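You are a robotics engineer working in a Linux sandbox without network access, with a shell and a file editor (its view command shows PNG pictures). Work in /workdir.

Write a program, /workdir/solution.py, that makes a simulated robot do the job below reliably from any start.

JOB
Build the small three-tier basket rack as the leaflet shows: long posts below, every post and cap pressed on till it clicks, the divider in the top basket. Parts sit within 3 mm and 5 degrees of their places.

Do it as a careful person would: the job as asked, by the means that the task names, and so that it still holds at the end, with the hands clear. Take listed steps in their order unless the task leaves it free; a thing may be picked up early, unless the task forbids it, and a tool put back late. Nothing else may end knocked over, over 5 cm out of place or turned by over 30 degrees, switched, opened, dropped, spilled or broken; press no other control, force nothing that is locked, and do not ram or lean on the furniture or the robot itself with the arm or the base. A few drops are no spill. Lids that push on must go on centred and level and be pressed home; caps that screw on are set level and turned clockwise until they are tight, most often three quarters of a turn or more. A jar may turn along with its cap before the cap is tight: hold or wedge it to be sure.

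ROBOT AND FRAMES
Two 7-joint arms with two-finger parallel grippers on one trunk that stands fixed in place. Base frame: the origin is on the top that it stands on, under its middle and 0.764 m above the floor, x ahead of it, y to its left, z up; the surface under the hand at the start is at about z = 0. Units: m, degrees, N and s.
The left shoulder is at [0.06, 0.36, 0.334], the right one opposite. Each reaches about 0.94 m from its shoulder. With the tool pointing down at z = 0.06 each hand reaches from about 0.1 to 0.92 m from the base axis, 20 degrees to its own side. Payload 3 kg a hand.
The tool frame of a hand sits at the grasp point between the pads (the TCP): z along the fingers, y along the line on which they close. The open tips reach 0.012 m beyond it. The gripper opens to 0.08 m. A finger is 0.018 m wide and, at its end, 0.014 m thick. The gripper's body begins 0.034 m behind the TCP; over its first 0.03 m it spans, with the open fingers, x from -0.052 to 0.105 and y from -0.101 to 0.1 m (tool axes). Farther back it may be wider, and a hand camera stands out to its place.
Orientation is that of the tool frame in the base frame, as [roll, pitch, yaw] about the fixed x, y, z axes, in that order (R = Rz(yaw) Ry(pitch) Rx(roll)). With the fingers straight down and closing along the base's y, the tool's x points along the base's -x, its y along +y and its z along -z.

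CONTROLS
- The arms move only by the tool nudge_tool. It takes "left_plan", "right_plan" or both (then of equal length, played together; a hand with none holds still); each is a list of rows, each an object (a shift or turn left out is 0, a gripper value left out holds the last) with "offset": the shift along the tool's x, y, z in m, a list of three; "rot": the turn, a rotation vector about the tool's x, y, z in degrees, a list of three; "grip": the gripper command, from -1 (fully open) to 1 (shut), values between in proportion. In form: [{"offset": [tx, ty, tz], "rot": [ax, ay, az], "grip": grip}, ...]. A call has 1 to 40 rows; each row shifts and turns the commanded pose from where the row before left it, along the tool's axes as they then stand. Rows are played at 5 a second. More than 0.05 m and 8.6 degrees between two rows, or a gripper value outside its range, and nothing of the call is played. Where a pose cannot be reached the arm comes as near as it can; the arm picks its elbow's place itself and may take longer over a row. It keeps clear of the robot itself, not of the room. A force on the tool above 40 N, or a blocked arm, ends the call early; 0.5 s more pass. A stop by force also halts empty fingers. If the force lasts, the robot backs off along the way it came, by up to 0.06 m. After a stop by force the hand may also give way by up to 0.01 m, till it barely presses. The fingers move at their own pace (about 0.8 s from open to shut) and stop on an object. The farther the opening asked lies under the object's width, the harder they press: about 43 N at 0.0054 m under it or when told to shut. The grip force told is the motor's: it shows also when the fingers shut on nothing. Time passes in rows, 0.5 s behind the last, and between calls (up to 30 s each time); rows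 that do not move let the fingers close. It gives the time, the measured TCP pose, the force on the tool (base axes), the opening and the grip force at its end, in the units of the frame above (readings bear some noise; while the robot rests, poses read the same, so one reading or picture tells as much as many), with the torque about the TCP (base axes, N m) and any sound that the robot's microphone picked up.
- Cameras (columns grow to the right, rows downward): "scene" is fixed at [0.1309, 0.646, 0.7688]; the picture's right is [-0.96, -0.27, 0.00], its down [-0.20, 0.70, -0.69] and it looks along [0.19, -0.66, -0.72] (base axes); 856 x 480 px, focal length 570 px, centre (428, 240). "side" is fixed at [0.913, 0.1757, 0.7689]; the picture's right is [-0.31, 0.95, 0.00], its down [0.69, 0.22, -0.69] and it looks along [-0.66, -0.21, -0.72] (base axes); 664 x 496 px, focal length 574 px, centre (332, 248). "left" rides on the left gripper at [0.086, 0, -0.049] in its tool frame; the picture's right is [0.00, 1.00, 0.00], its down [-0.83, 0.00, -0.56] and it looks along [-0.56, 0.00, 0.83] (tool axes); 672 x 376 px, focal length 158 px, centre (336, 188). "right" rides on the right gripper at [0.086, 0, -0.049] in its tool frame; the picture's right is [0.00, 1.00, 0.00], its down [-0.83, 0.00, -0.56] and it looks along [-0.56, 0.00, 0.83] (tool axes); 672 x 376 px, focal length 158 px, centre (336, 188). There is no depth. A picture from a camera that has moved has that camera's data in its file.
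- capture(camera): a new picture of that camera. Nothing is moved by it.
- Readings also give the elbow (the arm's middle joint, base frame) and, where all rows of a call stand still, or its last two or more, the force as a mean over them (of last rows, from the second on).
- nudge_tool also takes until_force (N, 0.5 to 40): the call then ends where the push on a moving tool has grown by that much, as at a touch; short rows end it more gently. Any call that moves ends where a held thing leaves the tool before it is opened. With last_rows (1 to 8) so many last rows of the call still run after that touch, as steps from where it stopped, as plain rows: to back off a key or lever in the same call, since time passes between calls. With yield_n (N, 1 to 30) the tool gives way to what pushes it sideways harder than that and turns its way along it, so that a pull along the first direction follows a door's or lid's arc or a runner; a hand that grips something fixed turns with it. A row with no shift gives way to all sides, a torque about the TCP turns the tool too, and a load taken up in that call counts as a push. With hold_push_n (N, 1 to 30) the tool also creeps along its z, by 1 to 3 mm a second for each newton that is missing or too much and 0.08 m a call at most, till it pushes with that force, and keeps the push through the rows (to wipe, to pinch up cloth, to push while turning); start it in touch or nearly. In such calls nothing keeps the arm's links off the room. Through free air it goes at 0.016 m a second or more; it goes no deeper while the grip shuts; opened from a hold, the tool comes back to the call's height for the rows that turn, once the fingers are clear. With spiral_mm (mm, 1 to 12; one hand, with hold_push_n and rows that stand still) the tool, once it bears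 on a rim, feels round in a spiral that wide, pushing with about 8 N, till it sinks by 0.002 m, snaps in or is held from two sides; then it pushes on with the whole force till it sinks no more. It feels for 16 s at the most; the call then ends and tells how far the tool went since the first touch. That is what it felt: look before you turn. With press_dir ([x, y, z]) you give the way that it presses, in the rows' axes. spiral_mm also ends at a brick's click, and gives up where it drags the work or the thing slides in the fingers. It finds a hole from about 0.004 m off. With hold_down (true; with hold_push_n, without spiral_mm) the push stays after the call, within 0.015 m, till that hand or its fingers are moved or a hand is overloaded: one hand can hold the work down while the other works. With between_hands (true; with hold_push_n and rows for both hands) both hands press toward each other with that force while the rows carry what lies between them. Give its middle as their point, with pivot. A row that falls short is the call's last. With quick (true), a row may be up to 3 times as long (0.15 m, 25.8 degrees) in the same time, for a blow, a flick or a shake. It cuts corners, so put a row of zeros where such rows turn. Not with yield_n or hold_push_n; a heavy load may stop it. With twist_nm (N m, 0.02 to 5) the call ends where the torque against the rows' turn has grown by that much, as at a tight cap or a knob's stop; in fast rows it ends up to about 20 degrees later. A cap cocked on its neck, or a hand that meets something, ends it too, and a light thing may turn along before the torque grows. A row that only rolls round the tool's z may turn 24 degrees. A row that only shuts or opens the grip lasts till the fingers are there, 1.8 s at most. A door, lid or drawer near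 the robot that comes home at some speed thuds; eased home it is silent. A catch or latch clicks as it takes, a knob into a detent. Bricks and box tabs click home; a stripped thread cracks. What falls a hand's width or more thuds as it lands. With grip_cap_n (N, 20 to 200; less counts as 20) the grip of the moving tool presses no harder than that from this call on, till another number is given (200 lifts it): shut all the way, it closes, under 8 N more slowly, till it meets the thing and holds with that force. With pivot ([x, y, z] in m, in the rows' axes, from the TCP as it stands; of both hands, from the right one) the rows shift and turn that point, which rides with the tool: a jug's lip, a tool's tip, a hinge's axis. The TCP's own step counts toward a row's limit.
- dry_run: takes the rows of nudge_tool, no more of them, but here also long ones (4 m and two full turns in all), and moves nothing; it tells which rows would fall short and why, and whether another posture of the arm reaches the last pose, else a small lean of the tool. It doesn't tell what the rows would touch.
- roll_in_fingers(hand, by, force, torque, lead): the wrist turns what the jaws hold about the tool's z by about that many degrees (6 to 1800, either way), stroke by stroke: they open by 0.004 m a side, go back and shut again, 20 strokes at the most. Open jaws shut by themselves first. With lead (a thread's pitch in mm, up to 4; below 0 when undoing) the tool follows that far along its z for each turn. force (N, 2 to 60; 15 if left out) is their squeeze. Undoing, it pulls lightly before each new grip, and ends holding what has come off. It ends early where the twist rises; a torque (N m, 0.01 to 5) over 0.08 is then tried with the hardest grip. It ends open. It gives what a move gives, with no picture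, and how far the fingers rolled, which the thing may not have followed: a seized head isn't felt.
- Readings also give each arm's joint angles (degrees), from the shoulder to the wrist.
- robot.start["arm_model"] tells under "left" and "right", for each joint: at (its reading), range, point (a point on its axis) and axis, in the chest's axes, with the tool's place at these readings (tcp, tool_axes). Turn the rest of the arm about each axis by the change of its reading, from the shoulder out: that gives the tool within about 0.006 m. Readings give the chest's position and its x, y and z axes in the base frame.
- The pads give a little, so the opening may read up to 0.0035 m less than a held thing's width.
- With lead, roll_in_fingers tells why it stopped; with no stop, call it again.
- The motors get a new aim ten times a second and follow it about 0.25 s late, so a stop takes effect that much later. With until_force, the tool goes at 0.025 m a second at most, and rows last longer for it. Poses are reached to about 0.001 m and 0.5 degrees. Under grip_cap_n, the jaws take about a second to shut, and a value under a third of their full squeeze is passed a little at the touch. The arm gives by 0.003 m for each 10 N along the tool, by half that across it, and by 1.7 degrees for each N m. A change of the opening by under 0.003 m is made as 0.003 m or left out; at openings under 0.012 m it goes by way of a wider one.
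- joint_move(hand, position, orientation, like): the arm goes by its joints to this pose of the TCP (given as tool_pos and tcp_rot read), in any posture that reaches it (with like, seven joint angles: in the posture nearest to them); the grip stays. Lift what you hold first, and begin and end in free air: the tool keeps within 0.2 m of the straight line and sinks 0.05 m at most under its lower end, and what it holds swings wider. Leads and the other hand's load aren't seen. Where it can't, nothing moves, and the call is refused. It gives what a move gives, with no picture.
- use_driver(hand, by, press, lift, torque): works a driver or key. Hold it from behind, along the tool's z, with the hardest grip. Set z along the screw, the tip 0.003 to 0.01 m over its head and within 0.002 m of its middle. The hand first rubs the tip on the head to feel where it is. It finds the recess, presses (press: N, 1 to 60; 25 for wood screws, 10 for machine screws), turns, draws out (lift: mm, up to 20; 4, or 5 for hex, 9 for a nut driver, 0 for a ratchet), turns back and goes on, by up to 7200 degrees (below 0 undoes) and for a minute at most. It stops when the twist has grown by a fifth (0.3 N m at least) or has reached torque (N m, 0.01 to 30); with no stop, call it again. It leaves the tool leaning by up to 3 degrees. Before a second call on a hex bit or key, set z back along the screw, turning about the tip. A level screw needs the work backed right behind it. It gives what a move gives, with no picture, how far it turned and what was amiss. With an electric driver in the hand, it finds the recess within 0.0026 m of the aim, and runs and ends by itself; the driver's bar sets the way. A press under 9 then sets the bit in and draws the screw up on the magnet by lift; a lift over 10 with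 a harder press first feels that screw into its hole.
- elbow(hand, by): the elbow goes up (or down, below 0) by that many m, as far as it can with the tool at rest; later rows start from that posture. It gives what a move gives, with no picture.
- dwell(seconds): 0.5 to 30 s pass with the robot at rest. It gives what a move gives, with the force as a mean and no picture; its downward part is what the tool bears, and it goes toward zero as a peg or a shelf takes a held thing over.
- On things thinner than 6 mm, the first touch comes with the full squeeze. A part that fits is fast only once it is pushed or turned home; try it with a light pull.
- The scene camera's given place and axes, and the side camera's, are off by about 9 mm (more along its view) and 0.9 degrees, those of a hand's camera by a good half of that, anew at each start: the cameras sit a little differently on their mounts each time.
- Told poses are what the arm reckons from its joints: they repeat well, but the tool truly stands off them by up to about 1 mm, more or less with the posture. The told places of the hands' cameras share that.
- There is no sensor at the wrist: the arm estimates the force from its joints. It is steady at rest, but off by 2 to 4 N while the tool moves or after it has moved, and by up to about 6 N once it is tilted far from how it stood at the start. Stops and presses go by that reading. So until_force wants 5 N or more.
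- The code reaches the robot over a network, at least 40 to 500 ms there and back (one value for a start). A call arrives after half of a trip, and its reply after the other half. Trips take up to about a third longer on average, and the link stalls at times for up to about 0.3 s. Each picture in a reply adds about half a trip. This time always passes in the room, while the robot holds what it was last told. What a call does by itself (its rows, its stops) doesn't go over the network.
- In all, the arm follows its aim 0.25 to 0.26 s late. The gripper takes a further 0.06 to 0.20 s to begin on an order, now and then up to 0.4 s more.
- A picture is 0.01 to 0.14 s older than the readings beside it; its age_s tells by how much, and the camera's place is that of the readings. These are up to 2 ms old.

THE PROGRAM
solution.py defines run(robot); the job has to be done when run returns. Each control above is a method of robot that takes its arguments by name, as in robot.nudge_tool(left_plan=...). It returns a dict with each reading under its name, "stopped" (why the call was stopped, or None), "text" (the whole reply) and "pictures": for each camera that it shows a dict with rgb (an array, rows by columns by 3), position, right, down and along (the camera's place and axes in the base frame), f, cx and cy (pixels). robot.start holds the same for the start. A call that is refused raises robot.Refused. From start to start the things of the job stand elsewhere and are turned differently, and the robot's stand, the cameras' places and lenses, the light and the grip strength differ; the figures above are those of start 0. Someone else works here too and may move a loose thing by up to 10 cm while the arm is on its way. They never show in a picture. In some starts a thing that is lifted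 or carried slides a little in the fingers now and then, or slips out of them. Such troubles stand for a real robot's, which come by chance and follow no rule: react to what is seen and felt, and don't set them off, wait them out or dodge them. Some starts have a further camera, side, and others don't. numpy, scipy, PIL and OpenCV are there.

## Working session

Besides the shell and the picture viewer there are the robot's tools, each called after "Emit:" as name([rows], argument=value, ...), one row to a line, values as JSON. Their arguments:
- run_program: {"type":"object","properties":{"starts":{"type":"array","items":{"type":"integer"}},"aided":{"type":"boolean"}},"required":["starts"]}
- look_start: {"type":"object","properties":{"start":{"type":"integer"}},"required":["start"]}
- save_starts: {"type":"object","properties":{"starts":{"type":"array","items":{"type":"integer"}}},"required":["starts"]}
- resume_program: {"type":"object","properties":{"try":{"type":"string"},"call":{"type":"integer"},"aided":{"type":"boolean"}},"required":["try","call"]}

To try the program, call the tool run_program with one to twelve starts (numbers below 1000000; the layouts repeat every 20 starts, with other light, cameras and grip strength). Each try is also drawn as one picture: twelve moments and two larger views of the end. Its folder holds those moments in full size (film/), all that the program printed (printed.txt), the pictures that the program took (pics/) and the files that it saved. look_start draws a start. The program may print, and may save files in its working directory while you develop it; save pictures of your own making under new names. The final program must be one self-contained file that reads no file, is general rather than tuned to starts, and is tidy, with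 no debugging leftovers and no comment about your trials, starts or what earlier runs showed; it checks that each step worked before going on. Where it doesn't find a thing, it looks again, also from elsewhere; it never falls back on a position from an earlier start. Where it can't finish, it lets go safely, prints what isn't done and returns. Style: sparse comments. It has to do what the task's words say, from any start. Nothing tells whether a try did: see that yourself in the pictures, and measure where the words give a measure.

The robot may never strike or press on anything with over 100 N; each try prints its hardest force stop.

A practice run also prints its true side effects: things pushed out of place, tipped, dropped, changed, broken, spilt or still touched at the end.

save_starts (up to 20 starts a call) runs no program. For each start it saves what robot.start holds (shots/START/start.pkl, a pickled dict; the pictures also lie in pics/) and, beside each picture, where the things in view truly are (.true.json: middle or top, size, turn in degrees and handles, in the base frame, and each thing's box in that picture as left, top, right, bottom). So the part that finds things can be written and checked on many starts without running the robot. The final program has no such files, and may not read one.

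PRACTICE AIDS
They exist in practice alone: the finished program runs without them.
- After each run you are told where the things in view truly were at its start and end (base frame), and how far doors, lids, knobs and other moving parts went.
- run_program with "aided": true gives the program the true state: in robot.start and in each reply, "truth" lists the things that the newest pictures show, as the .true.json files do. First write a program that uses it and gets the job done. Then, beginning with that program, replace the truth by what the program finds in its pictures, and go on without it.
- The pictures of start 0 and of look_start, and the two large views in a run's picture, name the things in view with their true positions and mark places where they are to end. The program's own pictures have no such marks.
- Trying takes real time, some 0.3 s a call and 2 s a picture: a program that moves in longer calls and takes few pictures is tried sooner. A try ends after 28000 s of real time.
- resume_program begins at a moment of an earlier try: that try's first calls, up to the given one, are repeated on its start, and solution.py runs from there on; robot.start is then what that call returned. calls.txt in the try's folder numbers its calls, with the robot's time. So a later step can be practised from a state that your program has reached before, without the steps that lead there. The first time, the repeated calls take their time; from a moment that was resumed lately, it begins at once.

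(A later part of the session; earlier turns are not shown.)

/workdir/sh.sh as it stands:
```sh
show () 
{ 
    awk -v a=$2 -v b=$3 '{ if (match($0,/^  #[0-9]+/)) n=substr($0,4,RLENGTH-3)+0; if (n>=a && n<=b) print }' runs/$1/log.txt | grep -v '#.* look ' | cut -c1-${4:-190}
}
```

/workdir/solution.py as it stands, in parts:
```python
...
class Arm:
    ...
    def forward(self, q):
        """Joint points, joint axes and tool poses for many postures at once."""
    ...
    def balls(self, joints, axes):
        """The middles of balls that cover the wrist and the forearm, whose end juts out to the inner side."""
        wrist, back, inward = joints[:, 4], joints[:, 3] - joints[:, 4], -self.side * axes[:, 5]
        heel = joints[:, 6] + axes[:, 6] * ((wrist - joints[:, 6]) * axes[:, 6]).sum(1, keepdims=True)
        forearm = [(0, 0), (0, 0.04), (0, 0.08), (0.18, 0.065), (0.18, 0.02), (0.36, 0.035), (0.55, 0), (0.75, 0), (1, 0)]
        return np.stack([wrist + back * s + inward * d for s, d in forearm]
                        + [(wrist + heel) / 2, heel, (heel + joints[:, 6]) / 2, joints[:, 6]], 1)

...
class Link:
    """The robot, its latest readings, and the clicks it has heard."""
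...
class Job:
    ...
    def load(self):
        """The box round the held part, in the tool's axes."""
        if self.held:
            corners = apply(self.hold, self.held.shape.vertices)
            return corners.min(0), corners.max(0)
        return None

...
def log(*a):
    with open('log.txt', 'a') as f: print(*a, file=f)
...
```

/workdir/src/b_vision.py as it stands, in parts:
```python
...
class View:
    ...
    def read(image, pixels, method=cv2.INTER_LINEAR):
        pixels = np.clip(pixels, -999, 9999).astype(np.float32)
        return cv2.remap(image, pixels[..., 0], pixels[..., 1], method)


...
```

```bash
cd /workdir && . ./sh.sh; show 022_start9 195 233 330; echo; show 022_start11 200 234 330
```

```text
  #195 t384 l9 [316.2 -49.3 180.7] F[2.2 1.2 2. ] w80.0  [  36    3   22  140   -2   37 -151] 
  note lies [('cap', [391, -122, 21], 0), ('long post', [312, -43, 26], 90)]
  truth est [311.8 -42.6  26.2] axis [-0.42 -0.91 -0.  ] true [313. -43.  26.] {'yaw': 155.0, 'tilt': 90}
  planned in 2 s
take long post [311.8 -42.6  26.2] right cost 3.6 yaw 85 pitch 0 lean 90 open 36
  #197 t387 l2 [316.3 -49.3 180.7] F[2.3 1.3 2. ] w80.0   
  #198 t390 l11 [344.9 166.5 283.7] F[ 1.2 -0.5  1. ] w80.0  [  25  -34    9  158    6   56 -104] 
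  #199 t393 l12 [376.1 403.6 397.4] F[ 2.8 -1.   1.6] w80.0  [-10 -44   2 148   2  76 -57] 
  #200 t396 l11 [404.7 619.5 500.1] F[ 2.3 -0.7  1.5] w80.0  [-36 -23  -1 118   0  85  -7] 
  #201 t397 l1 [401.4 619.4 499.9] F[ 1.7 -0.1  3.6] w80.0   
  #202 t399 ljoint_move [401.5 619.3 499.9] F[1.3 0.6 2.8] w80.0  [-27 -23  -8 118  -3  86  -4] 
  #203 t400 ljoint_move [402.  619.3 499.6] F[2.6 1.3 1.7] w80.0  [ -3 -26 -27 118 -11  87   3] 
  #204 t403 r9 [ 369.5 -392.8  360.5] F[-1.2  1.1  1.5] w35.7  [ 11 -47 -14 154 -11  72 -10] 
  #205 t404 rjoint_move [ 369.1 -393.   360.5] F[-2.3  0.8  1.5] w35.7  [ -4 -46  -1 154  -1  71 -19] 
  #206 t407 r9 [ 339.6 -165.1  222.9] F[-1.2 -0.1  2. ] w35.7  [ 23 -28  13 164   9  44 -30] 
  #207 t409 r6 [320.5 -22.8 136. ] F[-2.1  0.1  1.2] w35.7   
  #208 t410 rjoint_move [320.6 -23.  136.1] F[-2.2  0.1  1.2] w35.7  [ 30   2  22 151  -1  27 -32] 
  #209 t412 r4 [320.3 -23.1  58.9] F[-0.6 -0.2  1. ] w35.7   
  truth est [312.3 -43.4  26.1] axis [-0.41 -0.91 -0.  ] true [313. -43.  26.] {'yaw': 155.0, 'tilt': 90}
  #211 t413 r1 [321.3 -24.7  51.1] F[-1.  -0.7  0.4] w35.7   
  #212 t415 r4 [321.1 -24.7  34.8] F[-0.3 -1.4  2.1] w35.7 u9  
  #213 t416 r1 [321.1 -24.9  34.9] F[-2.   0.4  1.5] w14.5   
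  #214 t417 r3 [320.7 -24.6  64.6] F[-0.4  0.1 -0.2] w14.5   
  note gripped 14.5 as [-30.7   0.    9.2 -45.2  81.6 -45.2]
mount 
  #215 t419 r5 [320.7 -24.2 177.2] F[-0.7 -0.4  0.8] w14.5   
  #216 t422 r9 [294.8  22.2 177.5] F[-1.2  1.2  2.1] w14.5  [ 36   9  31 132 -31  65 -30] 
  #217 t423 rjoint_move [294.7  22.2 177.4] F[-1.4 -0.8  0.8] w14.5  [ 45   9  22 132 -30  64 -32] 
  #218 t426 r9 [268.5  67.8 177.5] F[-2.8 -0.5  2.9] w14.5  [ 60  20  25 126 -62  86 -29] 
  #219 t428 r8 [251.8  95.6 177.8] F[-3.  -0.3  1.3] w14.5   right hand out of reach, approached as far as the arm can: row 6 (row 6: the arm would meet the robot's body; short by 0.007 m and 6.0 degrees)
TROUBLE in mount: the right arm falls short
back_off 
  #220 t429 r4 [252.3  95.5 217.9] F[-1.7  2.6  1.9] w14.5   
  #221 t431 r9 [256.7  95.4 220.2] F[-1.4 -0.2  2.4] w14.5  [ 66  22  24 122 -69  98 -31] right hand out of reach, approached as far as the arm can: row 3 (row 3: the arm would meet the other arm; short by 0.001 m and 4.0 degrees)
back_off 
  #222 t432 r4 [256.5  95.4 221.6] F[-2.7  1.   1.7] w14.5   right hand out of reach, approached as far as the arm can: row 1 (row 1: the arm would meet the other arm; short by 0.009 m and 0.0 degrees)
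  #223 t433 r11 [256.5  95.4 221.5] F[-2.7  1.1  1.7] w14.5  [ 66  22  24 122 -69  98 -31] right hand out of reach, approached as far as the arm can: row 1 (row 1: the arm would meet the other arm; short by 0.002 m and 6.0 degrees)
back_off 
  #224 t434 r4 [256.5  95.4 221.5] F[-2.7  1.1  1.7] w14.5   right hand out of reach, approached as far as the arm can: row 1 (row 1: the arm would meet the other arm; short by 0.01 m and 0.0 degrees)
  #225 t435 r11 [256.5  95.4 221.5] F[-2.7  1.1  1.7] w14.5  [ 66  22  24 122 -69  98 -31] right hand out of reach, approached as far as the arm can: row 1 (row 1: the arm would meet the other arm; short by 0.002 m and 6.0 degrees)
back_off 
  #226 t436 r4 [256.5  95.4 221.5] F[-2.7  1.   1.7] w14.5   right hand out of reach, approached as far as the arm can: row 1 (row 1: the arm would meet the other arm; short by 0.01 m and 0.0 degrees)
  #227 t437 r11 [256.5  95.4 221.5] F[-2.7  1.1  1.7] w14.5  [ 66  22  24 122 -69  98 -31] right hand out of reach, approached as far as the arm can: row 1 (row 1: the arm would meet the other arm; short by 0.002 m and 6.0 degrees)
back_off 
  #228 t438 r4 [256.5  95.4 221.5] F[-2.6  1.1  1.7] w14.5   right hand out of reach, approached as far as the arm can: row 1 (row 1: the arm would meet the other arm; short by 0.01 m and 0.0 degrees)
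  #229 t439 r11 [256.5  95.4 221.5] F[-2.6  1.1  1.7] w14.5  [ 66  22  24 122 -69  98 -31] right hand out of reach, approached as far as the arm can: row 1 (row 1: the arm would meet the other arm; short by 0.002 m and 6.0 degrees)
back_off 
  #230 t440 r4 [256.5  95.4 221.5] F[-2.7  1.   1.7] w14.5   right hand out of reach, approached as far as the arm can: row 1 (row 1: the arm would meet the other arm; short by 0.01 m and 0.0 degrees)
put_down 
  #231 t442 r7 [256.5  95.4 221.5] F[-2.6  1.   1.7] w14.5   right hand out of reach, approached as far as the arm can: row 1 (row 1: the arm would meet the other arm; short by 0.034 m and 0.0 degrees)
TROUBLE in put_down: the right arm falls short
  #232 t443 r2 [256.5  95.4 221.5] F[-2.7  1.1  1.7] w14.5   
  #233 t444 r10 [256.5  95.4 221.5] F[-2.7  1.   1.7] w14.5  [ 66  22  24 122 -69  98 -31] right hand out of reach, approached as far as the arm can: row 1 (row 1: the arm would meet the other arm; short by 0.024 m and 6.0 degrees)

  #200 t345 r9 [366.5 -59.1 178.7] F[-1.   0.4  1.6] w79.6  [  41   -5    3  150    0   35 -166] 
update 
  rack [312.   27.1  60.3] 89.7 lean 0.3 share 0.91 views 3
find 
  note adopt long post apart 159.6 [  6.8  19.1 -37.8 -89.9  25.5]
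  parts [('basket', [420, 307, 32], 0), ('basket', [411, -219, 32], 0), ('short post', [262, -138, 51], 0), ('long post', [263, 243, 61], 0), ('cap', [199, -161, 20], 0), ('cap', [476, 94, 21], 0), ('short post', [261, -188, 51], 0), ('long post', [262, 293, 61], 0), ('short post', [261, -237, 51], 0), ('cap', [460, -72, 21], 0)
  planned in 3 s
take long post [386.4   8.2  19.7] left cost 4.9 yaw -85 pitch -0 lean 93 open 36
  #202 t356 r2 [366.5 -59.2 178.7] F[-0.9  0.5  1.5] w79.6   
  #203 t359 r11 [ 376.5 -239.6  281.9] F[0.  0.  0.2] w79.6  [  24  -35   -3  160   -2   55 -110] 
  #204 t362 r12 [ 388.7 -439.2  395.4] F[0.5 0.8 1.1] w79.6  [ -9 -40  -4 146  -3  74 -58] 
  #205 t364 r11 [ 399.9 -620.   497.5] F[1.  1.  0.3] w79.6  [-30 -24  -6 118  -2  85  -5] 
  #206 t366 rjoint_move [ 400.  -620.   497.7] F[-0.3  0.7  1.2] w79.6  [ -3 -27 -27 118 -12  86   4] 
  #207 t368 l9 [392.3 379.  364.1] F[ 0.5  0.3 -0.2] w35.6  [ 13 -42 -16 150  -7  71 -10] 
  #208 t370 ljoint_move [392.3 379.2 364. ] F[ 0.  -0.8  0.1] w35.6  [ -3 -40  -2 150   3  71 -19] 
  #209 t372 l9 [384.5 137.3 227.5] F[ 0.4  0.7 -0.1] w35.6  [ 21 -16  12 152  13  47 -34] 
  #210 t374 l6 [379.9 -12.9 142.4] F[-0.1  0.9 -0.3] w35.6   
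  #211 t376 l4 [379.8 -12.6  57. ] F[0.9 0.4 0.2] w35.6   
  truth est [384.    8.5  19.9] axis [ 0.3   0.95 -0.06] true [385.   8.  17.] {'yaw': 164.0, 'tilt': 90}
  #213 t377 l1 [377.7 -12.6  49.5] F[ 1.2  0.2 -0.6] w35.6   
  #214 t378 l5 [378.1 -12.5  30.7] F[-0.2 -0.3 -0.9] w35.6 u9  
  #215 t384 l1 [378.3 -12.3  31.1] F[ 0.3 -1.   0.6] w16.6   
  #216 t385 l3 [378.2 -11.9  60. ] F[ 0.5 -0.9 -0.9] w16.6   
  note gripped 16.6 as [ -29.7    0.     9.6 -122.5    8.7 -123.6]
mount 
  #217 t387 l5 [377.6 -12.  179.1] F[ 0.5 -0.4 -0.8] w16.6   
  #218 t389 l9 [331.7 -29.8 179.5] F[ 0.2  0.  -0.4] w16.6  [ 40  16  24 122 -27  73 -37] 
  #219 t391 l8 [291.1 -45.4 179.6] F[ 2.5  0.5 -1.7] w16.6   
  #220 t393 l9 [257.1 -57.6 179.2] F[1.5 0.3 1. ] w16.6  [ 66  26  25 129 -75 101 -24] left hand out of reach, approached as far as the arm can: row 7 (row 7: the arm would meet the robot's body; short by 0.006 m and 6.0 degrees)
TROUBLE in mount: the left arm falls short
back_off 
  #221 t395 l4 [257.4 -57.4 219.3] F[0.9 0.7 0.4] w16.6   
  #222 t396 l9 [261.5 -57.8 221.8] F[2.3 0.8 0.1] w16.6  [ 63  22  26 123 -64 103 -29] left hand out of reach, approached as far as the arm can: row 3 (row 3: the arm would meet the other arm; short by 0.002 m and 5.0 degrees)
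back_off 
  #223 t397 l4 [261.5 -57.8 223. ] F[2.7 0.5 0. ] w16.6   left hand out of reach, approached as far as the arm can: row 1 (row 1: the arm would meet the other arm; short by 0.009 m and 0.0 degrees)
  #224 t398 l11 [261.5 -57.8 223. ] F[2.8 0.6 0. ] w16.6  [ 63  22  26 123 -64 103 -29] left hand out of reach, approached as far as the arm can: row 1 (row 1: the arm would meet the other arm; short by 0.002 m and 6.0 degrees)
back_off 
  #225 t399 l4 [261.5 -57.8 223. ] F[ 2.7  0.6 -0.1] w16.6   left hand out of reach, approached as far as the arm can: row 1 (row 1: the arm would meet the other arm; short by 0.01 m and 0.0 degrees)
  #226 t399 l11 [261.5 -57.8 223. ] F[2.9 0.7 0. ] w16.6  [ 63  22  26 123 -64 103 -29] left hand out of reach, approached as far as the arm can: row 1 (row 1: the arm would meet the other arm; short by 0.002 m and 6.0 degrees)
back_off 
  #227 t400 l4 [261.5 -57.8 223. ] F[2.8 0.7 0. ] w16.6   left hand out of reach, approached as far as the arm can: row 1 (row 1: the arm would meet the other arm; short by 0.01 m and 0.0 degrees)
  #228 t401 l11 [261.5 -57.8 223. ] F[ 2.9  0.5 -0.1] w16.6  [ 63  22  26 123 -64 103 -29] left hand out of reach, approached as far as the arm can: row 1 (row 1: the arm would meet the other arm; short by 0.002 m and 6.0 degrees)
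back_off 
  #229 t402 l4 [261.5 -57.8 223. ] F[2.8 0.5 0. ] w16.6   left hand out of reach, approached as far as the arm can: row 1 (row 1: the arm would meet the other arm; short by 0.01 m and 0.0 degrees)
  #230 t403 l11 [261.5 -57.8 223. ] F[ 2.7  0.6 -0.1] w16.6  [ 63  22  26 123 -64 103 -29] left hand out of reach, approached as far as the arm can: row 1 (row 1: the arm would meet the other arm; short by 0.002 m and 6.0 degrees)
back_off 
  #231 t404 l4 [261.5 -57.8 223. ] F[2.6 0.6 0.1] w16.6   left hand out of reach, approached as far as the arm can: row 1 (row 1: the arm would meet the other arm; short by 0.01 m and 0.0 degrees)
put_down 
  #232 t405 l11 [261.5 -57.8 223. ] F[ 2.9  0.6 -0.1] w16.6  [ 63  22  26 123 -64 103 -29] left hand out of reach, approached as far as the arm can: row 1 (row 1: the arm would meet the other arm; short by 0.012 m and 6.0 degrees)
TROUBLE in put_down: the left arm falls short
  #233 t406 l2 [261.5 -57.8 223. ] F[2.8 0.5 0. ] w16.6   
  #234 t407 l11 [261.5 -57.8 223. ] F[ 2.7  0.6 -0.1] w16.6  [ 63  22  26 123 -64 103 -29] left hand out of reach, approached as far as the arm can: row 1 (row 1: the arm would meet the other arm; short by 0.023 m and 6.0 degrees)
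```

```bash
cd /workdir && . ./sh.sh; show 022_start4 232 256 300; echo; show 022_start4 312 364 300
```

```text
  #232 t453 l9 [315.4 -16.8 180.2] F[-1.  -2.2 -0.6] w80.0  [  35   -1   21  145    1   36 -155] 
  note lies [('cap', [411, 135, 21], 0), ('long post', [301, 5, 25], 90)]
  truth est [301.1   5.2  25.3] axis [-0.05 -1.   -0.  ] true [301.   5.  26.] {'yaw': 177.0, 'tilt': 90}
  planned in 3 s
take long post [301.1   5.2  25.3] right cost 2.2 yaw 87 pitch -0 lean 90 open 28
  #234 t458 l2 [315.5 -16.8 180.2] F[-0.9 -2.2 -0.6] w80.0   
  #235 t461 l11 [341.7 188.7 283.7] F[-0.1 -1.4 -0.2] w80.0  [  19  -38   12  161    9   57 -109] 
  #236 t464 l12 [372.4 415.1 396.5] F[ 0.4 -0.9 -0.7] w80.0  [-16 -45   5 148   4  76 -61] 
  #237 t466 ljoint_move [372.3 414.9 396.7] F[-0.3 -0.4  0.4] w80.0  [ -7 -44  -2 148  -2  76 -56] 
  #238 t469 l11 [399.2 620.8 499.3] F[-0.5 -1.7 -0.3] w80.0  [-30 -24  -6 118  -2  85  -5] 
  #239 t470 ljoint_move [399.8 620.7 498.7] F[-1.5 -0.9 -0.1] w80.0  [ -3 -27 -26 118 -12  86   4] 
  #240 t473 r9 [ 363.5 -384.8  366.9] F[1.1 0.5 0.1] w27.9  [ 11 -48 -13 154 -10  73  -8] 
  #241 t474 rjoint_move [ 363.3 -384.4  367. ] F[ 2.2 -0.9  0.5] w27.9  [ -3 -47  -1 154  -1  72 -16] 
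  #242 t477 r9 [ 328.9 -150.9  235.1] F[1.1 0.  1.1] w27.9  [ 24 -30  15 163  10  46 -25] 
  #243 t479 r7 [302.7  25.4 135.6] F[ 1.4 -0.6 -0.5] w27.9   
  #244 t480 rjoint_move [302.6  25.4 135.5] F[ 0.6  0.1 -0.1] w27.9  [ 40   6  17 146  -4  29 -26] 
  #245 t482 r4 [301.6  26.   58.9] F[ 1.5 -0.2  0.2] w27.9   
  truth est [300.5   7.3  25. ] axis [-0.06 -1.    0.  ] true [301.   5.  26.] {'yaw': 177.0, 'tilt': 90}
  #247 t483 r1 [301.8  27.8  50.9] F[ 1.3 -0.4  1.5] w27.9   
  #248 t485 r5 [301.6  28.3  33.7] F[ 1.1 -0.8  0.7] w27.9 u9  
  #249 t487 r1 [301.7  28.2  33.8] F[ 1.1 -0.8  0.9] w14.4   
  #250 t488 r3 [301.4  27.5  63.8] F[ 2.1  0.1 -0.9] w14.4   
  note gripped 14.4 as [-29.8  -0.    9.4   3.4  89.9   3.4]
mount 
  #251 t490 r5 [301.6  27.8 177.7] F[ 1.6  0.3 -0.8] w14.4   
  #252 t492 r9 [282.5  55.9 177.7] F[ 0.8 -0.6  0.9] w14.4  [ 49  13  22 126 -29  68 -29] 
  #253 t494 r9 [271.3  70.9 177.4] F[ 0.4 -1.1 -1. ] w14.4  [ 56  19  23 122 -46  80 -30] right hand out of reach, approached as far as the arm can: row 5 (row 5: the arm would meet the other arm; short by 0.003 m and 3.0 degrees)
TROUBLE in mount: the right arm falls short
back_off 
  #254 t496 r4 [271.4  70.7 217.6] F[ 1.6 -1.2  0.3] w14.4   
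  #255 t499 r9 [284.9  71.6 230.4] F[ 1.3 -0.5 -0.2] w14.4  [ 24  22  47 110 -23  90  -5] 
  #256 t501 rjoint_move [284.6  72.1 230.5] F[ 2.2 -0.3  0.1] w14.4  [ 47  17  21 111 -15  87 -11] 

  #312 t600 r2 [315.4 156.  180.2] F[1.8 0.5 0.5] w80.0   
update 
  rack [308.4 -15.6  60. ] 90.3 lean 0.1 share 0.88 views 3
  planned in 2 s
take long post [324.2 178.3  18.5] right cost 2.9 yaw -100 pitch -0 lean 90 open 28
  #314 t605 r8 [320.3 157.7 137. ] F[ 1.8 -0.3 -0.1] w27.9   
  #315 t606 r4 [320.1 157.   52.8] F[ 1.4 -1.1 -0.4] w27.9   
  truth est [324.3 178.1  17.3] axis [0.17 0.99 0.  ] true [325. 178.  17.] {'yaw': -10.0, 'tilt': 90}
  #317 t608 r1 [320.5 157.   44.8] F[ 2.4 -0.7  0.2] w27.9   
  #318 t610 r6 [320.3 157.6  22.5] F[ 1.3 -0.7  0.1] w27.9 u9  
  #319 t611 r1 [320.3 157.5  22.6] F[ 2.1 -1.1 -0.7] w14.6   
  #320 t612 r3 [320.1 157.8  52.2] F[ 0.6 -0.4 -0.4] w14.6   
  note gripped 14.6 as [-30.3   0.    5.5   3.7  89.7   3.7]
mount 
  #321 t614 r5 [320.6 157.9 178.2] F[1.7 0.4 0.3] w14.6   
  #322 t617 r8 [300.6 135.4 177.8] F[2.3 0.3 0.4] w14.6   
  #323 t618 r3 [295.3 128.8 178.2] F[ 1.6 -0.2  0.1] w14.6   
  #324 t620 rjoint_move [295.7 128.7 178.2] F[ 0.9  0.  -0.9] w14.6  [ 54   9   6 138 -74  11 -91] 
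  #325 t622 r6 [280.9 113.  178.4] F[ 1.1 -2.2 -0.4] w14.6   
  #326 t623 rjoint_move [281.2 113.  178.5] F[ 1.3 -1.3  0.3] w14.6  [ 48   8  22 140 -93  39 -47] 
  #327 t625 r7 [264.5  93.  177.9] F[ 2.  -2.6 -0.4] w14.6   
  #328 t627 r7 [247.2  74.4 177.6] F[-0.6 -3.1 -0.4] w14.6   
  #329 t629 r3 [247.6  74.4 118. ] F[ 0.2 -2.9 -0.4] w14.6   
  sight hold change [-0.9  0.   0.6 -0.   1.9  0.1]
  rack [308.3 -16.3  59. ] 90.2 lean 0.1 share 0.77 views 1
  #331 t630 r1 [248.9  73.6 111.8] F[ 1.3 -3.5 -2. ] w14.6   
  #332 t631 r1 [249.   73.3 105.5] F[ 0.4 -1.4 -1.2] w14.6   
  #333 t632 r1 [248.7  74.2 105.4] F[ 0.6 -3.4 -1.3] w14.6   
  #334 t633 r1 [248.3  73.1 105.4] F[ 0.1 -2.8 -1.1] w14.6   
  #335 t634 r1 [249.1  73.4 106.1] F[ 0.3 -2.6 -0.6] w14.6   
  #336 t635 r1 [248.1  74.  105. ] F[ 0.4 -2.2 -0.8] w14.6   
  #337 t636 r1 [248.4  74.2 105.2] F[ 0.3 -3.2 -1.1] w14.6   
  #338 t637 r1 [248.7  73.2 106.2] F[ 0.2 -2.5 -0.5] w14.6   
  #339 t640 r14 [248.7  73.5  97.9] F[ 0.2 -2.1 -0.8] w14.6 u6  
  sight hold change [ 2.8  0.  -1.7  0.   0.7  0.2]
  rack [308.3 -16.4  59.3] 90.3 lean 0.2 share 0.75 views 1
  #341 t643 r6 [248.9  73.1 116.9] F[ 0.2 -3.6 -1.6] w14.6   
  #342 t644 r2 [249.2  72.1 115.1] F[ 1.  -2.  -0.8] w14.6   
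  sight hold change [-0.6 -0.1  0.7 -0.  -0.4 -0.1]
  rack [308.  -16.2  59.3] 90.3 lean 0.1 share 0.80 views 1
  #344 t646 r1 [249.6  72.8 110. ] F[ 1.4 -2.3 -0.7] w14.6   
  #345 t646 r1 [249.6  73.  104. ] F[ 0.2 -2.4 -1.8] w14.6   
  #346 t647 r1 [248.5  72.6 104.4] F[ 0.5 -2.7 -1. ] w14.6   
  #347 t648 r1 [249.4  72.9 103.1] F[ 0.5 -1.9 -1.1] w14.6   
  #348 t649 r1 [249.5  72.8 103.3] F[ 0.4 -1.8 -1.1] w14.6   
  #349 t650 r1 [249.6  72.8 104.2] F[ 0.2 -2.7 -1.3] w14.6   
  #350 t651 r1 [248.9  72.5 103.7] F[-0.2 -3.  -2.6] w14.6   
  #351 t652 r1 [249.3  72.7 103.6] F[-0.4 -2.9 -1.7] w14.6   
  #352 t656 r14 [249.1  72.6  95.5] F[-0.3 -3.8 -2. ] w14.6 u6  
  sight hold change [ 0.8  0.1 -0.8  0.   0.8  0.1]
  rack [308.5 -17.   59.2] 90.5 lean 0.1 share 0.80 views 1
  #354 t658 r6 [248.7  73.2  91.2] F[-0.2 -2.4  0. ] w14.6 u5  stopped in row 6 (right hand): the force on the tool changed by as much as was asked; the commanded pose now lies on the row's line, as far along as the tool got
let_go 
  #355 t659 r1 [248.7  73.2  91.2] F[ 0.1 -2.4  0.2] w14.6   
  #356 t660 r1 [249.3  71.9  91.2] F[ 0.1 -1.1 -2.5] w31.7   
  #357 t663 r9 [249.4  71.8 199.6] F[-0.1 -3.6 -0.9] w31.7  [ 70  34  22 115 -65 115 -24] 
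  rack [308.2 -16.5  59.4] 90.2 lean 0.3 share 0.65 views 1
  mounted long post clicked False rack [308.2 -16.5  59.4] 90.2
  planned in 0 s
take long post [259.6 235.1  61.8] right cost 2.5 yaw 120 pitch -0 lean 0 open 32
  #359 t666 r10 [249.9  83.  198.3] F[ 1.6 -2.9 -1.3] w31.7  [107  32 -20 115 -50  96 -33] right hand out of reach, approached as far as the arm can: row 2 (row 2: the arm would meet the other arm; short by 0.011 m and 6.0 degrees)
TROUBLE in take: the right arm falls short
back_off 
  #360 t667 r4 [249.9  83.  198.3] F[ 1.5 -2.9 -1.3] w31.7   right hand out of reach, approached as far as the arm can: row 1 (row 1: the arm would meet the other arm; short by 0.01 m and 0.0 degrees)
  #361 t668 r9 [249.9  83.1 197.5] F[ 0.8 -2.7 -1.4] w80.0  [107  32 -19 115 -50  96 -33] right hand out of reach, approached as far as the arm can: row 1 (row 1: the arm would meet the other arm; short by 0.003 m and 6.0 degrees)
back_off 
  #362 t670 r4 [249.9  83.1 197.5] F[ 0.7 -2.6 -1.4] w80.0   right hand out of reach, approached as far as the arm can: row 1 (row 1: the arm would meet the other arm; short by 0.01 m and 0.0 degrees)
  #363 t670 r9 [249.9  83.1 197.5] F[ 0.7 -2.7 -1.4] w80.0  [107  32 -19 115 -50  96 -33] right hand out of reach, approached as far as the arm can: row 1 (row 1: the arm would meet the other arm; short by 0.003 m and 6.0 degrees)
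back_off 
  #364 t671 r4 [249.9  83.1 197.5] F[ 0.8 -2.7 -1.4] w80.0   right hand out of reach, approached as far as the arm can: row 1 (row 1: the arm would meet the other arm; short by 0.01 m and 0.0 degrees)
```

```bash
cd /workdir && cat z3.py | head -40; cat dev.py | head -40; python3 - <<'E'
import re,glob,pickle,numpy as np
np.set_printoptions(precision=3,suppress=True,linewidth=200)
import solution as S
st=pickle.load(open('shots/0/start.pkl','rb'))
class R: start=st
arms={n[0]:S.Arm(S.Link(R),n) for n in ('left','right')}
seen=set()
for f in sorted(glob.glob('runs/0*/log.txt')):
    for l in open(f):
        m=re.search(r'#(\d+) t\d+ ([lr])\S+ .*\[\s*((?:-?\d+\s*){7})\].*would meet (the [\w\' ]+)',l)
        if m:
            q=tuple(int(x) for x in m[3].split())
            if q in seen: continue
            seen.add(q)
            P,A,p,Rm=arms[m[2]].forward(np.array([q],float))
            print(f[5:-8],m[1],m[2],q,m[4],'elbow',P[0,3],'wrist',P[0,4],'j7',P[0,6],'tcp',p[0])
E
```

```text
from y3 import *
def topview(w,part,sc=560,marks=()):
    im=np.full((int(0.55*sc),int(0.86*sc),3),235,np.uint8)
    P=lambda p:np.c_[(0.43-p[:,1])*sc,(0.6-p[:,0])*sc].round().astype(np.int32)
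    cv2.fillConvexPoly(im,cv2.convexHull(P(w.board.top)),(120,170,205))
    cv2.polylines(im,[P(apply(w.board.leaflet,[(0,-0.2,0),(0,0.2,0)]))],False,(0,0,0),1)
    for h in w.holders: cv2.fillConvexPoly(im,cv2.convexHull(P(h)),(90,90,90))
    for p in sorted(w.parts,key=lambda p:p.span[1]):
        for h in p.hulls[:2]:
            cv2.fillConvexPoly(im,cv2.convexHull(P(h)),(0,160,0) if p is part else ((90,30,190) if p in w.rack else (140,90,230)) if p.shape.pink else (255,255,255))
    for h in part.hulls: cv2.fillConvexPoly(im,cv2.convexHull(P(h)),(0,160,0))
    for c in COLUMNS[:40],COLUMNS[len(COLUMNS)//2:][:40]: cv2.polylines(im,[P(c)],True,(0,0,0),1)
    return im
if __name__=='__main__':
  ims=[]
  for kind,N,pick in (('long post',8,(0,1,3,5,6,7)),('short post',8,(0,4,7))):
    S=list(states(kind))
    for n in range(N):
        w,part=scenario(kind,S)
        if n in pick: ims.append(topview(w,part))
  sheet(ims,3,'v/z3.png')
import glob, json, pickle, sys, time
exec(''.join(open(f).read() for f in sorted(glob.glob('/workdir/src/*.py'))))
np.set_printoptions(precision=2,suppress=True,linewidth=170)
NAMES={'small footed basket':'footed basket','small basket':'basket','long post':'long post','short post':'short post','post cap':'cap','basket divider':'divider'}
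def truth_parts(things):
    out=[]
    for t in things:
        k=NAMES.get(t['name'])
        if not k: continue
        x,y,z=t['centre']; f,top=t['foot_top_z']
        if k=='footed basket': T=pose((x,y,top-0.012),turn('z',t['yaw']))
        elif k=='basket': T=pose((x,y,top),turn('z',t['yaw']))
        elif k=='divider': T=pose((x,y,f),turn('z',t['yaw']+90))
        else: T=pose((x,y,f))
        out.append(Part(k,T))
    return out
def truth(s):
    th={}
    for f in glob.glob(f'/workdir/shots/{s%20}/pics/*.true.json'):
        for t in json.load(open(f))['things']: th[(t['name'],tuple(t['centre']))]=t
    return truth_parts(th.values())
def survey_views(s,run='007'):
    data=pickle.load(open(f'/workdir/runs/{run}_start{s}/survey.pkl','rb'))[0]
    cams={'left':Camera(),'right':Camera()}
    vs=[]
    for h,p,o in data:
        v=View(p,cams[h],o); v.hand=h; vs.append(v)
    return vs,cams
def overlay(view,parts,scene=None,sc=2,reach=2,crop=None,flip=True):
    im=cv2.resize(view.rgb[...,::-1].astype(np.uint8),None,fx=sc,fy=sc,interpolation=cv2.INTER_CUBIC)
    allp=[]
    for p in parts:
        e=Edges(view,p,scene or parts,reach)
        if not len(e.points): continue
        px=view.project(apply(p.T,e.points))[0]; allp.append(px)
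        for q,f,w,x in zip(px,e.found,e.weight,e.expected):
            c=(0,255,0) if w>0.3*x else (255,128,0)
            cv2.circle(im,tuple((((q+0.5)*sc-0.5)*16).round().astype(int)),10,c,-1,cv2.LINE_AA,4)
    if crop is not None:
        c=(view.project(np.array(crop[0]))[0]*sc).astype(int); r=crop[1]*sc
013_start1 361 l (51, 19, 23, 106, -9, 53, -5) the other arm elbow [0.15 0.2  0.61] wrist [ 0.24 -0.15  0.47] j7 [ 0.26 -0.24  0.36] tcp [ 0.26 -0.25  0.26]
022_start0 295 r (-16, -56, 107, 137, -64, 61, -33) the robot's body elbow [-0.18 -0.21  0.49] wrist [0.03 0.05 0.29] j7 [0.15 0.1  0.24] tcp [0.25 0.1  0.27]
022_start1 299 r (32, 2, 63, 137, -79, 108, -41) the robot's body elbow [ 0.06 -0.27  0.65] wrist [0.03 0.04 0.42] j7 [0.15 0.07 0.36] tcp [0.25 0.05 0.37]
022_start1 301 r (32, -1, 63, 136, -77, 106, -44) the robot's body elbow [ 0.05 -0.28  0.65] wrist [0.02 0.05 0.43] j7 [0.15 0.08 0.38] tcp [0.24 0.05 0.38]
022_start1 303 r (32, -4, 62, 134, -74, 106, -47) the robot's body elbow [ 0.04 -0.29  0.65] wrist [0.02 0.05 0.46] j7 [0.15 0.08 0.4 ] tcp [0.24 0.05 0.41]
022_start1 305 r (34, 13, 61, 117, -64, 125, -43) the other arm elbow [ 0.11 -0.24  0.63] wrist [0.06 0.12 0.49] j7 [0.17 0.11 0.41] tcp [0.24 0.05 0.4 ]
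022_start1 328 r (32, 44, 68, 125, -84, 132, -22) the robot's body elbow [ 0.22 -0.17  0.54] wrist [0.04 0.11 0.34] j7 [0.14 0.1  0.24] tcp [0.23 0.06 0.24]
022_start11 220 l (66, 26, 25, 129, -75, 101, -24) the robot's body elbow [0.11 0.16 0.59] wrist [ 0.06 -0.09  0.29] j7 [ 0.16 -0.09  0.19] tcp [ 0.26 -0.06  0.18]
022_start11 222 l (63, 22, 26, 123, -64, 103, -29) the other arm elbow [0.11 0.18 0.6 ] wrist [ 0.08 -0.12  0.35] j7 [ 0.18 -0.11  0.25] tcp [ 0.26 -0.06  0.22]
022_start3 269 r (26, 67, 79, 90, -74, 136, -2) the other arm elbow [ 0.29 -0.16  0.44] wrist [0.22 0.23 0.41] j7 [0.25 0.2  0.28] tcp [0.29 0.12 0.22]
022_start3 312 r (35, 25, 63, 131, -95, 119, -36) the robot's body elbow [ 0.16 -0.2   0.6 ] wrist [0.03 0.08 0.37] j7 [0.15 0.12 0.3 ] tcp [0.25 0.11 0.31]
022_start4 253 r (56, 19, 23, 122, -46, 80, -30) the other arm elbow [ 0.13 -0.2   0.61] wrist [0.17 0.11 0.37] j7 [0.22 0.12 0.24] tcp [0.27 0.07 0.18]
022_start4 359 r (107, 32, -20, 115, -50, 96, -33) the other arm elbow [ 0.02 -0.13  0.56] wrist [0.07 0.16 0.3 ] j7 [0.17 0.14 0.21] tcp [0.25 0.08 0.2 ]
022_start4 361 r (107, 32, -19, 115, -50, 96, -33) the other arm elbow [ 0.02 -0.13  0.56] wrist [0.06 0.16 0.29] j7 [0.17 0.14 0.21] tcp [0.25 0.08 0.19]
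022_start8 467 r (36, 28, 61, 131, -95, 117, -33) the robot's body elbow [ 0.17 -0.19  0.59] wrist [0.04 0.08 0.35] j7 [0.15 0.12 0.28] tcp [0.25 0.11 0.28]
022_start8 545 r (-17, -55, 110, 137, -66, 61, -30) the robot's body elbow [-0.18 -0.21  0.49] wrist [0.02 0.05 0.27] j7 [0.14 0.1  0.23] tcp [0.24 0.11 0.25]
022_start9 221 r (66, 22, 24, 122, -69, 98, -31) the other arm elbow [ 0.11 -0.17  0.6 ] wrist [0.08 0.13 0.35] j7 [0.17 0.14 0.25] tcp [0.26 0.1  0.23]
```

```bash
cd /workdir && cat > q1.py <<'E'
import re,glob,pickle,numpy as np
np.set_printoptions(precision=3,suppress=True,linewidth=200)
import solution as S
st=pickle.load(open('shots/0/start.pkl','rb'))
class R: start=st
arms={n[0]:S.Arm(S.Link(R),n) for n in ('left','right')}
rows=[]
for f in sorted(glob.glob('runs/02[0-9]*/log.txt')):
    for l in open(f):
        m=re.search(r'#(\d+) t\d+ ([lr])\S+ .*\[\s*((?:-?\d+\s*){7})\](.*)',l)
        if m:
            why='body' if "robot's body" in m[4] else 'other' if 'other arm' in m[4] else ''
            rows.append((m[2],tuple(int(x) for x in m[3].split()),why,f[5:-8]+'#'+m[1]))
for h in 'lr':
    a=arms[h]; rr=[r for r in rows if r[0]==h]; q=np.array([r[1] for r in rr],float)
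    P,A,p,Rm=a.forward(q); B=a.balls(P,A)
    other=np.array([0.06,-0.36*a.side,0.334])
    def seg(X,a0,b0):
        a0,b0=np.array(a0),np.array(b0); t=np.clip((X-a0)@(b0-a0)/((b0-a0)@(b0-a0)),0,1); return np.linalg.norm(X-a0-t[...,None]*(b0-a0),axis=-1)
    dsh=np.linalg.norm(B-other,axis=-1); dcol=seg(B,other*(1,1,0),other); dax=np.linalg.norm(B[...,:2],axis=-1); dch=np.linalg.norm(B-(0,0,0.334),axis=-1)
    ok=np.array([not r[2] for r in rr])
    print(h,len(rr),'ok: shoulder',np.sort(dsh.min(1)[ok])[:12],'\n axis',np.sort(dax.min(1)[ok])[:12],'\n chest',np.sort(dch.min(1)[ok])[:12])
    seen=set()
    for i in np.flatnonzero(~ok):
        if rr[i][1] in seen: continue
        seen.add(rr[i][1]); print(rr[i][2:], 'sh %.3f(%d) axis %.3f(%d) chest %.3f'%(dsh[i].min(),dsh[i].argmin(),dax[i].min(),dax[i].argmin(),dch[i].min()),B[i,dax[i].argmin()], 'wrist sh %.3f axis %.3f'%(dsh[i,0],dax[i,0]))
    for i in np.flatnonzero(ok)[np.argsort(dsh.min(1)[ok])[:6]]: print('  ok',rr[i],'%.3f(%d) wrist %.3f'%(dsh[i].min(),dsh[i].argmin(),dsh[i,0]),P[i,4])
    for i in np.flatnonzero(ok)[np.argsort(dax.min(1)[ok])[:6]]: print('  ok axis',rr[i],'%.3f(%d)'%(dax[i].min(),dax[i].argmin()),B[i,dax[i].argmin()])
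E
python3 q1.py
```

```text
l 2385 ok: shoulder [0.14 0.14 0.15 0.16 0.16 0.16 0.17 0.17 0.17 0.18 0.19 0.19] 
 axis [0.09 0.09 0.09 0.09 0.09 0.1  0.1  0.1  0.11 0.11 0.11 0.11] 
 chest [0.11 0.12 0.12 0.13 0.13 0.14 0.14 0.14 0.15 0.15 0.15 0.15]
('body', '022_start11#220') sh 0.265(9) axis 0.040(2) chest 0.051 [ 0.03 -0.02  0.26] wrist sh 0.272 axis 0.110
('other', '022_start11#222') sh 0.206(10) axis 0.058(3) chest 0.065 [ 0.05 -0.02  0.36] wrist sh 0.240 axis 0.148
  ok ('l', (51, 59, 44, 62, -38, 73, -71), '', '021_start57#769') 0.140(2) wrist 0.208 [ 0.25 -0.3   0.39]
  ok ('l', (64, 49, 18, 65, -15, 69, -72), '', '021_start47#797') 0.141(2) wrist 0.210 [ 0.24 -0.29  0.41]
  ok ('l', (52, 53, 37, 68, -31, 68, -69), '', '021_start41#473') 0.148(2) wrist 0.215 [ 0.25 -0.28  0.4 ]
  ok ('l', (40, 62, 52, 78, -40, 62, -81), '', '021_start56#536') 0.159(2) wrist 0.222 [ 0.26 -0.26  0.32]
  ok ('l', (46, 50, 39, 83, -35, 59, -45), '', '021_start57#703') 0.161(2) wrist 0.221 [ 0.25 -0.25  0.35]
  ok ('l', (54, 47, 25, 83, -22, 56, -46), '', '021_start53#525') 0.164(2) wrist 0.233 [ 0.26 -0.24  0.34]
  ok axis ('l', (47, -13, 24, 117, 5, 74, 58), '', '021_start56#503') 0.086(3) [0.09 0.01 0.64]
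  ok axis ('l', (36, -1, 40, 130, -34, 60, -60), '', '021_start58#573') 0.090(3) [0.09 0.01 0.48]
  ok axis ('l', (36, -1, 40, 130, -34, 60, -60), '', '021_start58#574') 0.090(3) [0.09 0.01 0.48]
  ok axis ('l', (28, -18, 41, 141, 4, 48, 59), '', '021_start42#688') 0.091(3) [0.08 0.04 0.51]
  ok axis ('l', (42, -8, 30, 112, 4, 75, -27), '', '021_start56#501') 0.094(3) [ 0.09 -0.02  0.64]
  ok axis ('l', (50, -7, 22, 112, 3, 75, -26), '', '021_start56#502') 0.101(3) [ 0.1  -0.01  0.64]
r 2686 ok: shoulder [0.14 0.15 0.15 0.15 0.15 0.16 0.16 0.16 0.16 0.16 0.16 0.16] 
 axis [0.02 0.03 0.03 0.03 0.03 0.03 0.03 0.03 0.04 0.04 0.04 0.05] 
 chest [0.05 0.06 0.06 0.07 0.07 0.08 0.08 0.1  0.11 0.11 0.12 0.12]
('body', '022_start0#295') sh 0.282(11) axis 0.013(4) chest 0.025 [-0.01 -0.01  0.31] wrist sh 0.314 axis 0.060
('body', '022_start1#299') sh 0.262(10) axis 0.021(2) chest 0.039 [ 0.02 -0.01  0.37] wrist sh 0.328 axis 0.053
('body', '022_start1#301') sh 0.260(10) axis 0.015(2) chest 0.048 [ 0.01 -0.01  0.38] wrist sh 0.332 axis 0.052
('body', '022_start1#303') sh 0.257(10) axis 0.009(2) chest 0.064 [ 0.01 -0.    0.4 ] wrist sh 0.334 axis 0.056
('other', '022_start1#305') sh 0.209(10) axis 0.039(3) chest 0.135 [0.03 0.02 0.48] wrist sh 0.285 axis 0.136
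('body', '022_start1#328') sh 0.229(10) axis 0.047(2) chest 0.049 [0.01 0.05 0.31] wrist sh 0.248 axis 0.120
('other', '022_start3#269') sh 0.172(10) axis 0.219(3) chest 0.231 [0.17 0.13 0.41] wrist sh 0.221 axis 0.317
('body', '022_start3#312') sh 0.230(10) axis 0.030(2) chest 0.033 [0.02 0.02 0.32] wrist sh 0.281 axis 0.088
('other', '022_start4#253') sh 0.207(10) axis 0.111(3) chest 0.124 [0.11 0.03 0.39] wrist sh 0.271 axis 0.202
('other', '022_start4#359') sh 0.195(10) axis 0.041(6) chest 0.059 [ 0.04 -0.    0.44] wrist sh 0.207 axis 0.171
('other', '022_start4#361') sh 0.195(10) axis 0.037(6) chest 0.056 [ 0.04 -0.    0.44] wrist sh 0.207 axis 0.168
('body', '022_start8#467') sh 0.236(10) axis 0.034(2) chest 0.045 [0.03 0.02 0.3 ] wrist sh 0.277 axis 0.092
('body', '022_start8#545') sh 0.291(11) axis 0.017(4) chest 0.035 [-0.01 -0.01  0.3 ] wrist sh 0.319 axis 0.054
('other', '022_start9#221') sh 0.193(10) axis 0.057(3) chest 0.063 [0.05 0.03 0.36] wrist sh 0.234 axis 0.148
  ok ('r', (51, 63, 42, 61, -40, 69, -58), '', '021_start58#261') 0.141(2) wrist 0.216 [0.27 0.3  0.34]
  ok ('r', (57, 35, 23, 101, -39, 59, -51), '', '021_start57#210') 0.149(10) wrist 0.215 [0.2  0.2  0.35]
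  ok ('r', (52, 48, 30, 82, -26, 57, -52), '', '022_start10#361') 0.154(2) wrist 0.220 [0.25 0.25 0.35]
  ok ('r', (52, 48, 30, 82, -26, 57, -50), '', '021_start49#202') 0.154(2) wrist 0.220 [0.25 0.25 0.35]
  ok ('r', (57, 34, 22, 102, -40, 55, -58), '', '022_start7#445') 0.155(10) wrist 0.223 [0.21 0.19 0.35]
  ok ('r', (50, 49, 33, 81, -29, 58, -51), '', '021_start52#185') 0.157(2) wrist 0.223 [0.25 0.25 0.35]
  ok axis ('r', (30, -21, 56, 127, -71, 75, -67), '', '022_start0#292') 0.025(2) [0.02 0.01 0.49]
  ok axis ('r', (32, 0, 63, 142, -82, 96, -39), '', '022_start1#294') 0.025(1) [ 0.02 -0.01  0.37]
  ok axis ('r', (25, -16, 63, 126, -78, 90, -62), '', '022_start3#311') 0.027(4) [ 0.02 -0.02  0.54]
  ok axis ('r', (27, -19, 59, 125, -74, 86, -66), '', '022_start8#466') 0.031(4) [ 0.02 -0.02  0.56]
  ok axis ('r', (41, 5, 54, 122, -83, 114, -54), '', '022_start8#551') 0.031(3) [ 0.03 -0.    0.47]
  ok axis ('r', (28, -20, 58, 130, -73, 77, -63), '', '022_start8#542') 0.032(2) [0.03 0.   0.47]
```

View /workdir/runs/022_start9/film.png

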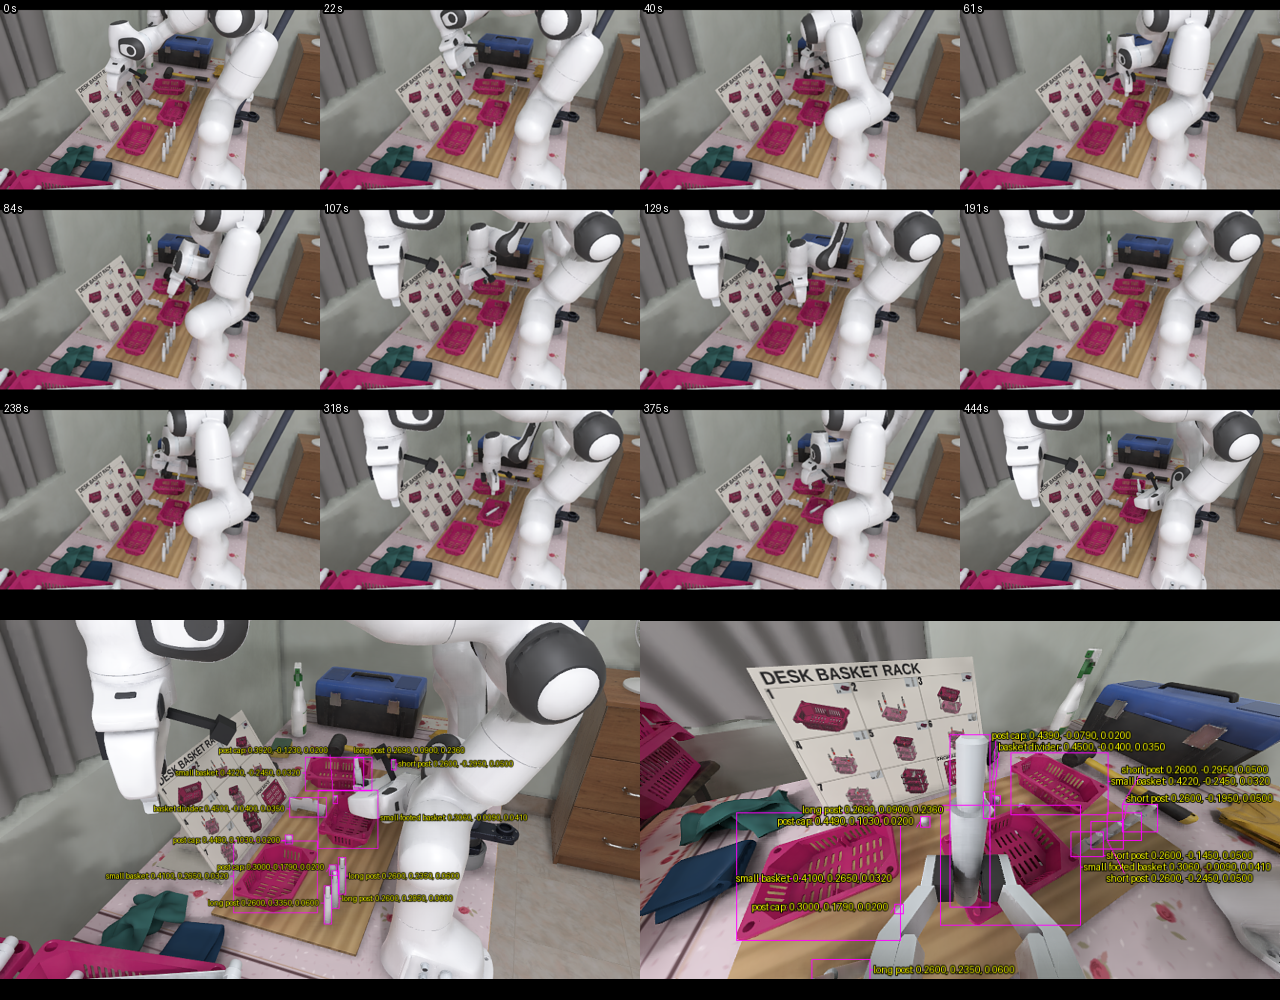

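```bash
cd /workdir && cat >> q1.py <<'E'
print()
import matplotlib
E
sed -i '$d' q1.py; cat > q2.py <<'E'
exec(open('q1.py').read().split("for h in 'lr':")[0])
import cv2
im=np.full((700,1400,3),255,np.uint8)
def P(x,y,k): return (int(700*k+(0.5-y)*1000),int((0.5-x)*1000))
for k,balls in enumerate(([10],[0])):
  for pas in (0,1):
    for h in 'lr':
        a=arms[h]; rr=[r for r in rows if r[0]==h]; q=np.array([r[1] for r in rr],float)
        Pj,A,p,Rm=a.forward(q); B=a.balls(Pj,A)
        for r,b in zip(rr,B):
            for i in balls:
                x,y,z=b[i]; y*=-a.side
                if y<-0.19 or z>0.6: continue
                if pas==0 and not r[2]: cv2.circle(im,P(x,y,k),2,(0,160,0) if z>0.38 else (200,120,0),-1)
                if pas==1 and r[2]: cv2.circle(im,P(x,y,k),5,(0,0,255) if r[2]=='other' else (0,0,0),-1); cv2.putText(im,'%.2f'%z,P(x,y,k),0,0.4,(0,0,0))
  cv2.circle(im,P(0.06,0.36,k),100,(0,0,0),1); cv2.circle(im,P(0,0,k),20,(0,0,0),1)
cv2.imwrite('v/q2.png',im)
E
python3 q2.py; . ./sh.sh; show 022_start3 262 272 260; show 022_start1 290 306 260
```

```text
  #262 t559 r1 [344.6 145.5  44.5] F[1.3 0.  1.4] w35.6   
  #263 t561 r5 [344.7 146.1  27.7] F[1.5 0.7 1.2] w35.6 u9  
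  #264 t563 r1 [344.8 146.1  28. ] F[2.3 1.8 2.3] w14.4   
  #265 t565 r3 [344.4 145.6  58.2] F[ 1.7  1.4 -0.7] w14.4   
  note gripped 14.4 as [-69.9  -0.    5.1 -67.4  66.1 -71.8]
mount 
  #266 t567 r5 [344.1 145.5 195.1] F[ 1.2  0.  -0.1] w14.4   
  #267 t569 r6 [319.7 137.1 208. ] F[-0.3  0.6 -1.5] w14.4   
  #268 t572 r7 [290.  126.6 222.3] F[0.9 0.7 0.3] w14.4   
  #269 t575 r10 [285.7 124.7 224.4] F[ 2.8  0.5 -1.2] w14.4  [ 26  67  79  90 -74 136  -2] right hand out of reach, approached as far as the arm can: row 2 (row 2: the arm would meet the other arm; short by 0.006 m and 6.0 degrees)
TROUBLE in mount: the right arm falls short
back_off 
  #270 t576 r4 [286.  125.  264.1] F[ 2.2 -0.8 -2.3] w14.4   
  #271 t579 r9 [295.1 125.3 263. ] F[ 0.6  0.7 -0.6] w14.4  [ 14  68  87  84 -50 124  36] 
  #272 t582 rjoint_move [295.1 125.7 263.1] F[ 1.6  1.4 -0.9] w14.4  [ 49  29  21  89 -12 103   6] 
  #290 t483 r7 [228.  101.5 325.6] F[-0.1  0.4 -2.4] w14.3   
  #291 t485 r5 [234.3  75.5 325.5] F[-0.4  2.2 -0.9] w14.3   
  #292 t486 rjoint_move [234.2  75.4 325.5] F[ 0.1  0.2 -2.1] w14.3  [ 19 -25  68 147 -73  57 -50] 
  #293 t487 r4 [238.6  56.1 325.9] F[-0.5  0.2 -0.3] w14.3   
  #294 t489 rjoint_move [238.5  56.1 326.2] F[ 0.2  0.7 -1. ] w14.3  [ 32   0  63 142 -82  96 -39] 
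  #295 t490 r5 [240.2  46.9 325.3] F[-2.1 -0.1 -1.1] w14.3   right hand out of reach, approached as far as the arm can: row 3 (row 3: the arm would meet the robot's body; short by 0.005 m and 4.0 degrees)
TROUBLE in mount: the right arm falls short
back_off 
  #296 t491 r2 [240.5  46.3 344.8] F[ 0.2  0.1 -2.4] w14.3   
  #297 t492 r8 [240.9  46.  344.5] F[-1.9 -0.7 -0.9] w14.3   right hand out of reach, approached as far as the arm can: row 1 (row 1: the arm would meet the robot's body; short by 0.002 m and 4.0 degrees)
back_off 
  #298 t493 r2 [240.9  46.  364.1] F[-1.4 -1.6 -2.1] w14.3   
  #299 t494 r9 [240.9  46.3 364.2] F[-0.5 -0.7 -3.5] w14.3  [ 32   2  63 137 -79 108 -41] right hand out of reach, approached as far as the arm can: row 1 (row 1: the arm would meet the robot's body; short by 0.003 m and 4.0 degrees)
back_off 
  #300 t495 r2 [241.2  45.9 384.2] F[-0.8 -0.5 -3.1] w14.3   
  #301 t496 r9 [242.1  46.4 383.1] F[-1.1 -0.7 -2.2] w14.3  [ 32  -1  63 136 -77 106 -44] right hand out of reach, approached as far as the arm can: row 1 (row 1: the arm would meet the robot's body; short by 0.003 m and 4.0 degrees)
back_off 
  #302 t496 r2 [241.9  45.4 403. ] F[ 0.2  0.5 -2.9] w14.3   
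  #303 t497 r9 [243.1  45.9 401.7] F[-1.3  0.  -2. ] w14.3  [ 32  -4  62 134 -74 106 -47] right hand out of reach, approached as far as the arm can: row 1 (row 1: the arm would meet the robot's body; short by 0.002 m and 3.0 degrees)
back_off 
  #304 t498 r2 [242.4  45.7 422. ] F[-2.6 -1.2 -3. ] w14.3   
  #305 t500 r9 [250.1  45.7 403.9] F[-3.3 -1.   1.1] w14.3  [ 34  13  61 117 -64 125 -43] right hand out of reach, approached as far as the arm can: row 5 (row 5: the arm would meet the other arm; short by 0.005 m and 6.0 degrees)
back_off 
  #306 t501 r2 [249.9  45.5 424. ] F[-0.6 -2.  -1.6] w14.3   
```

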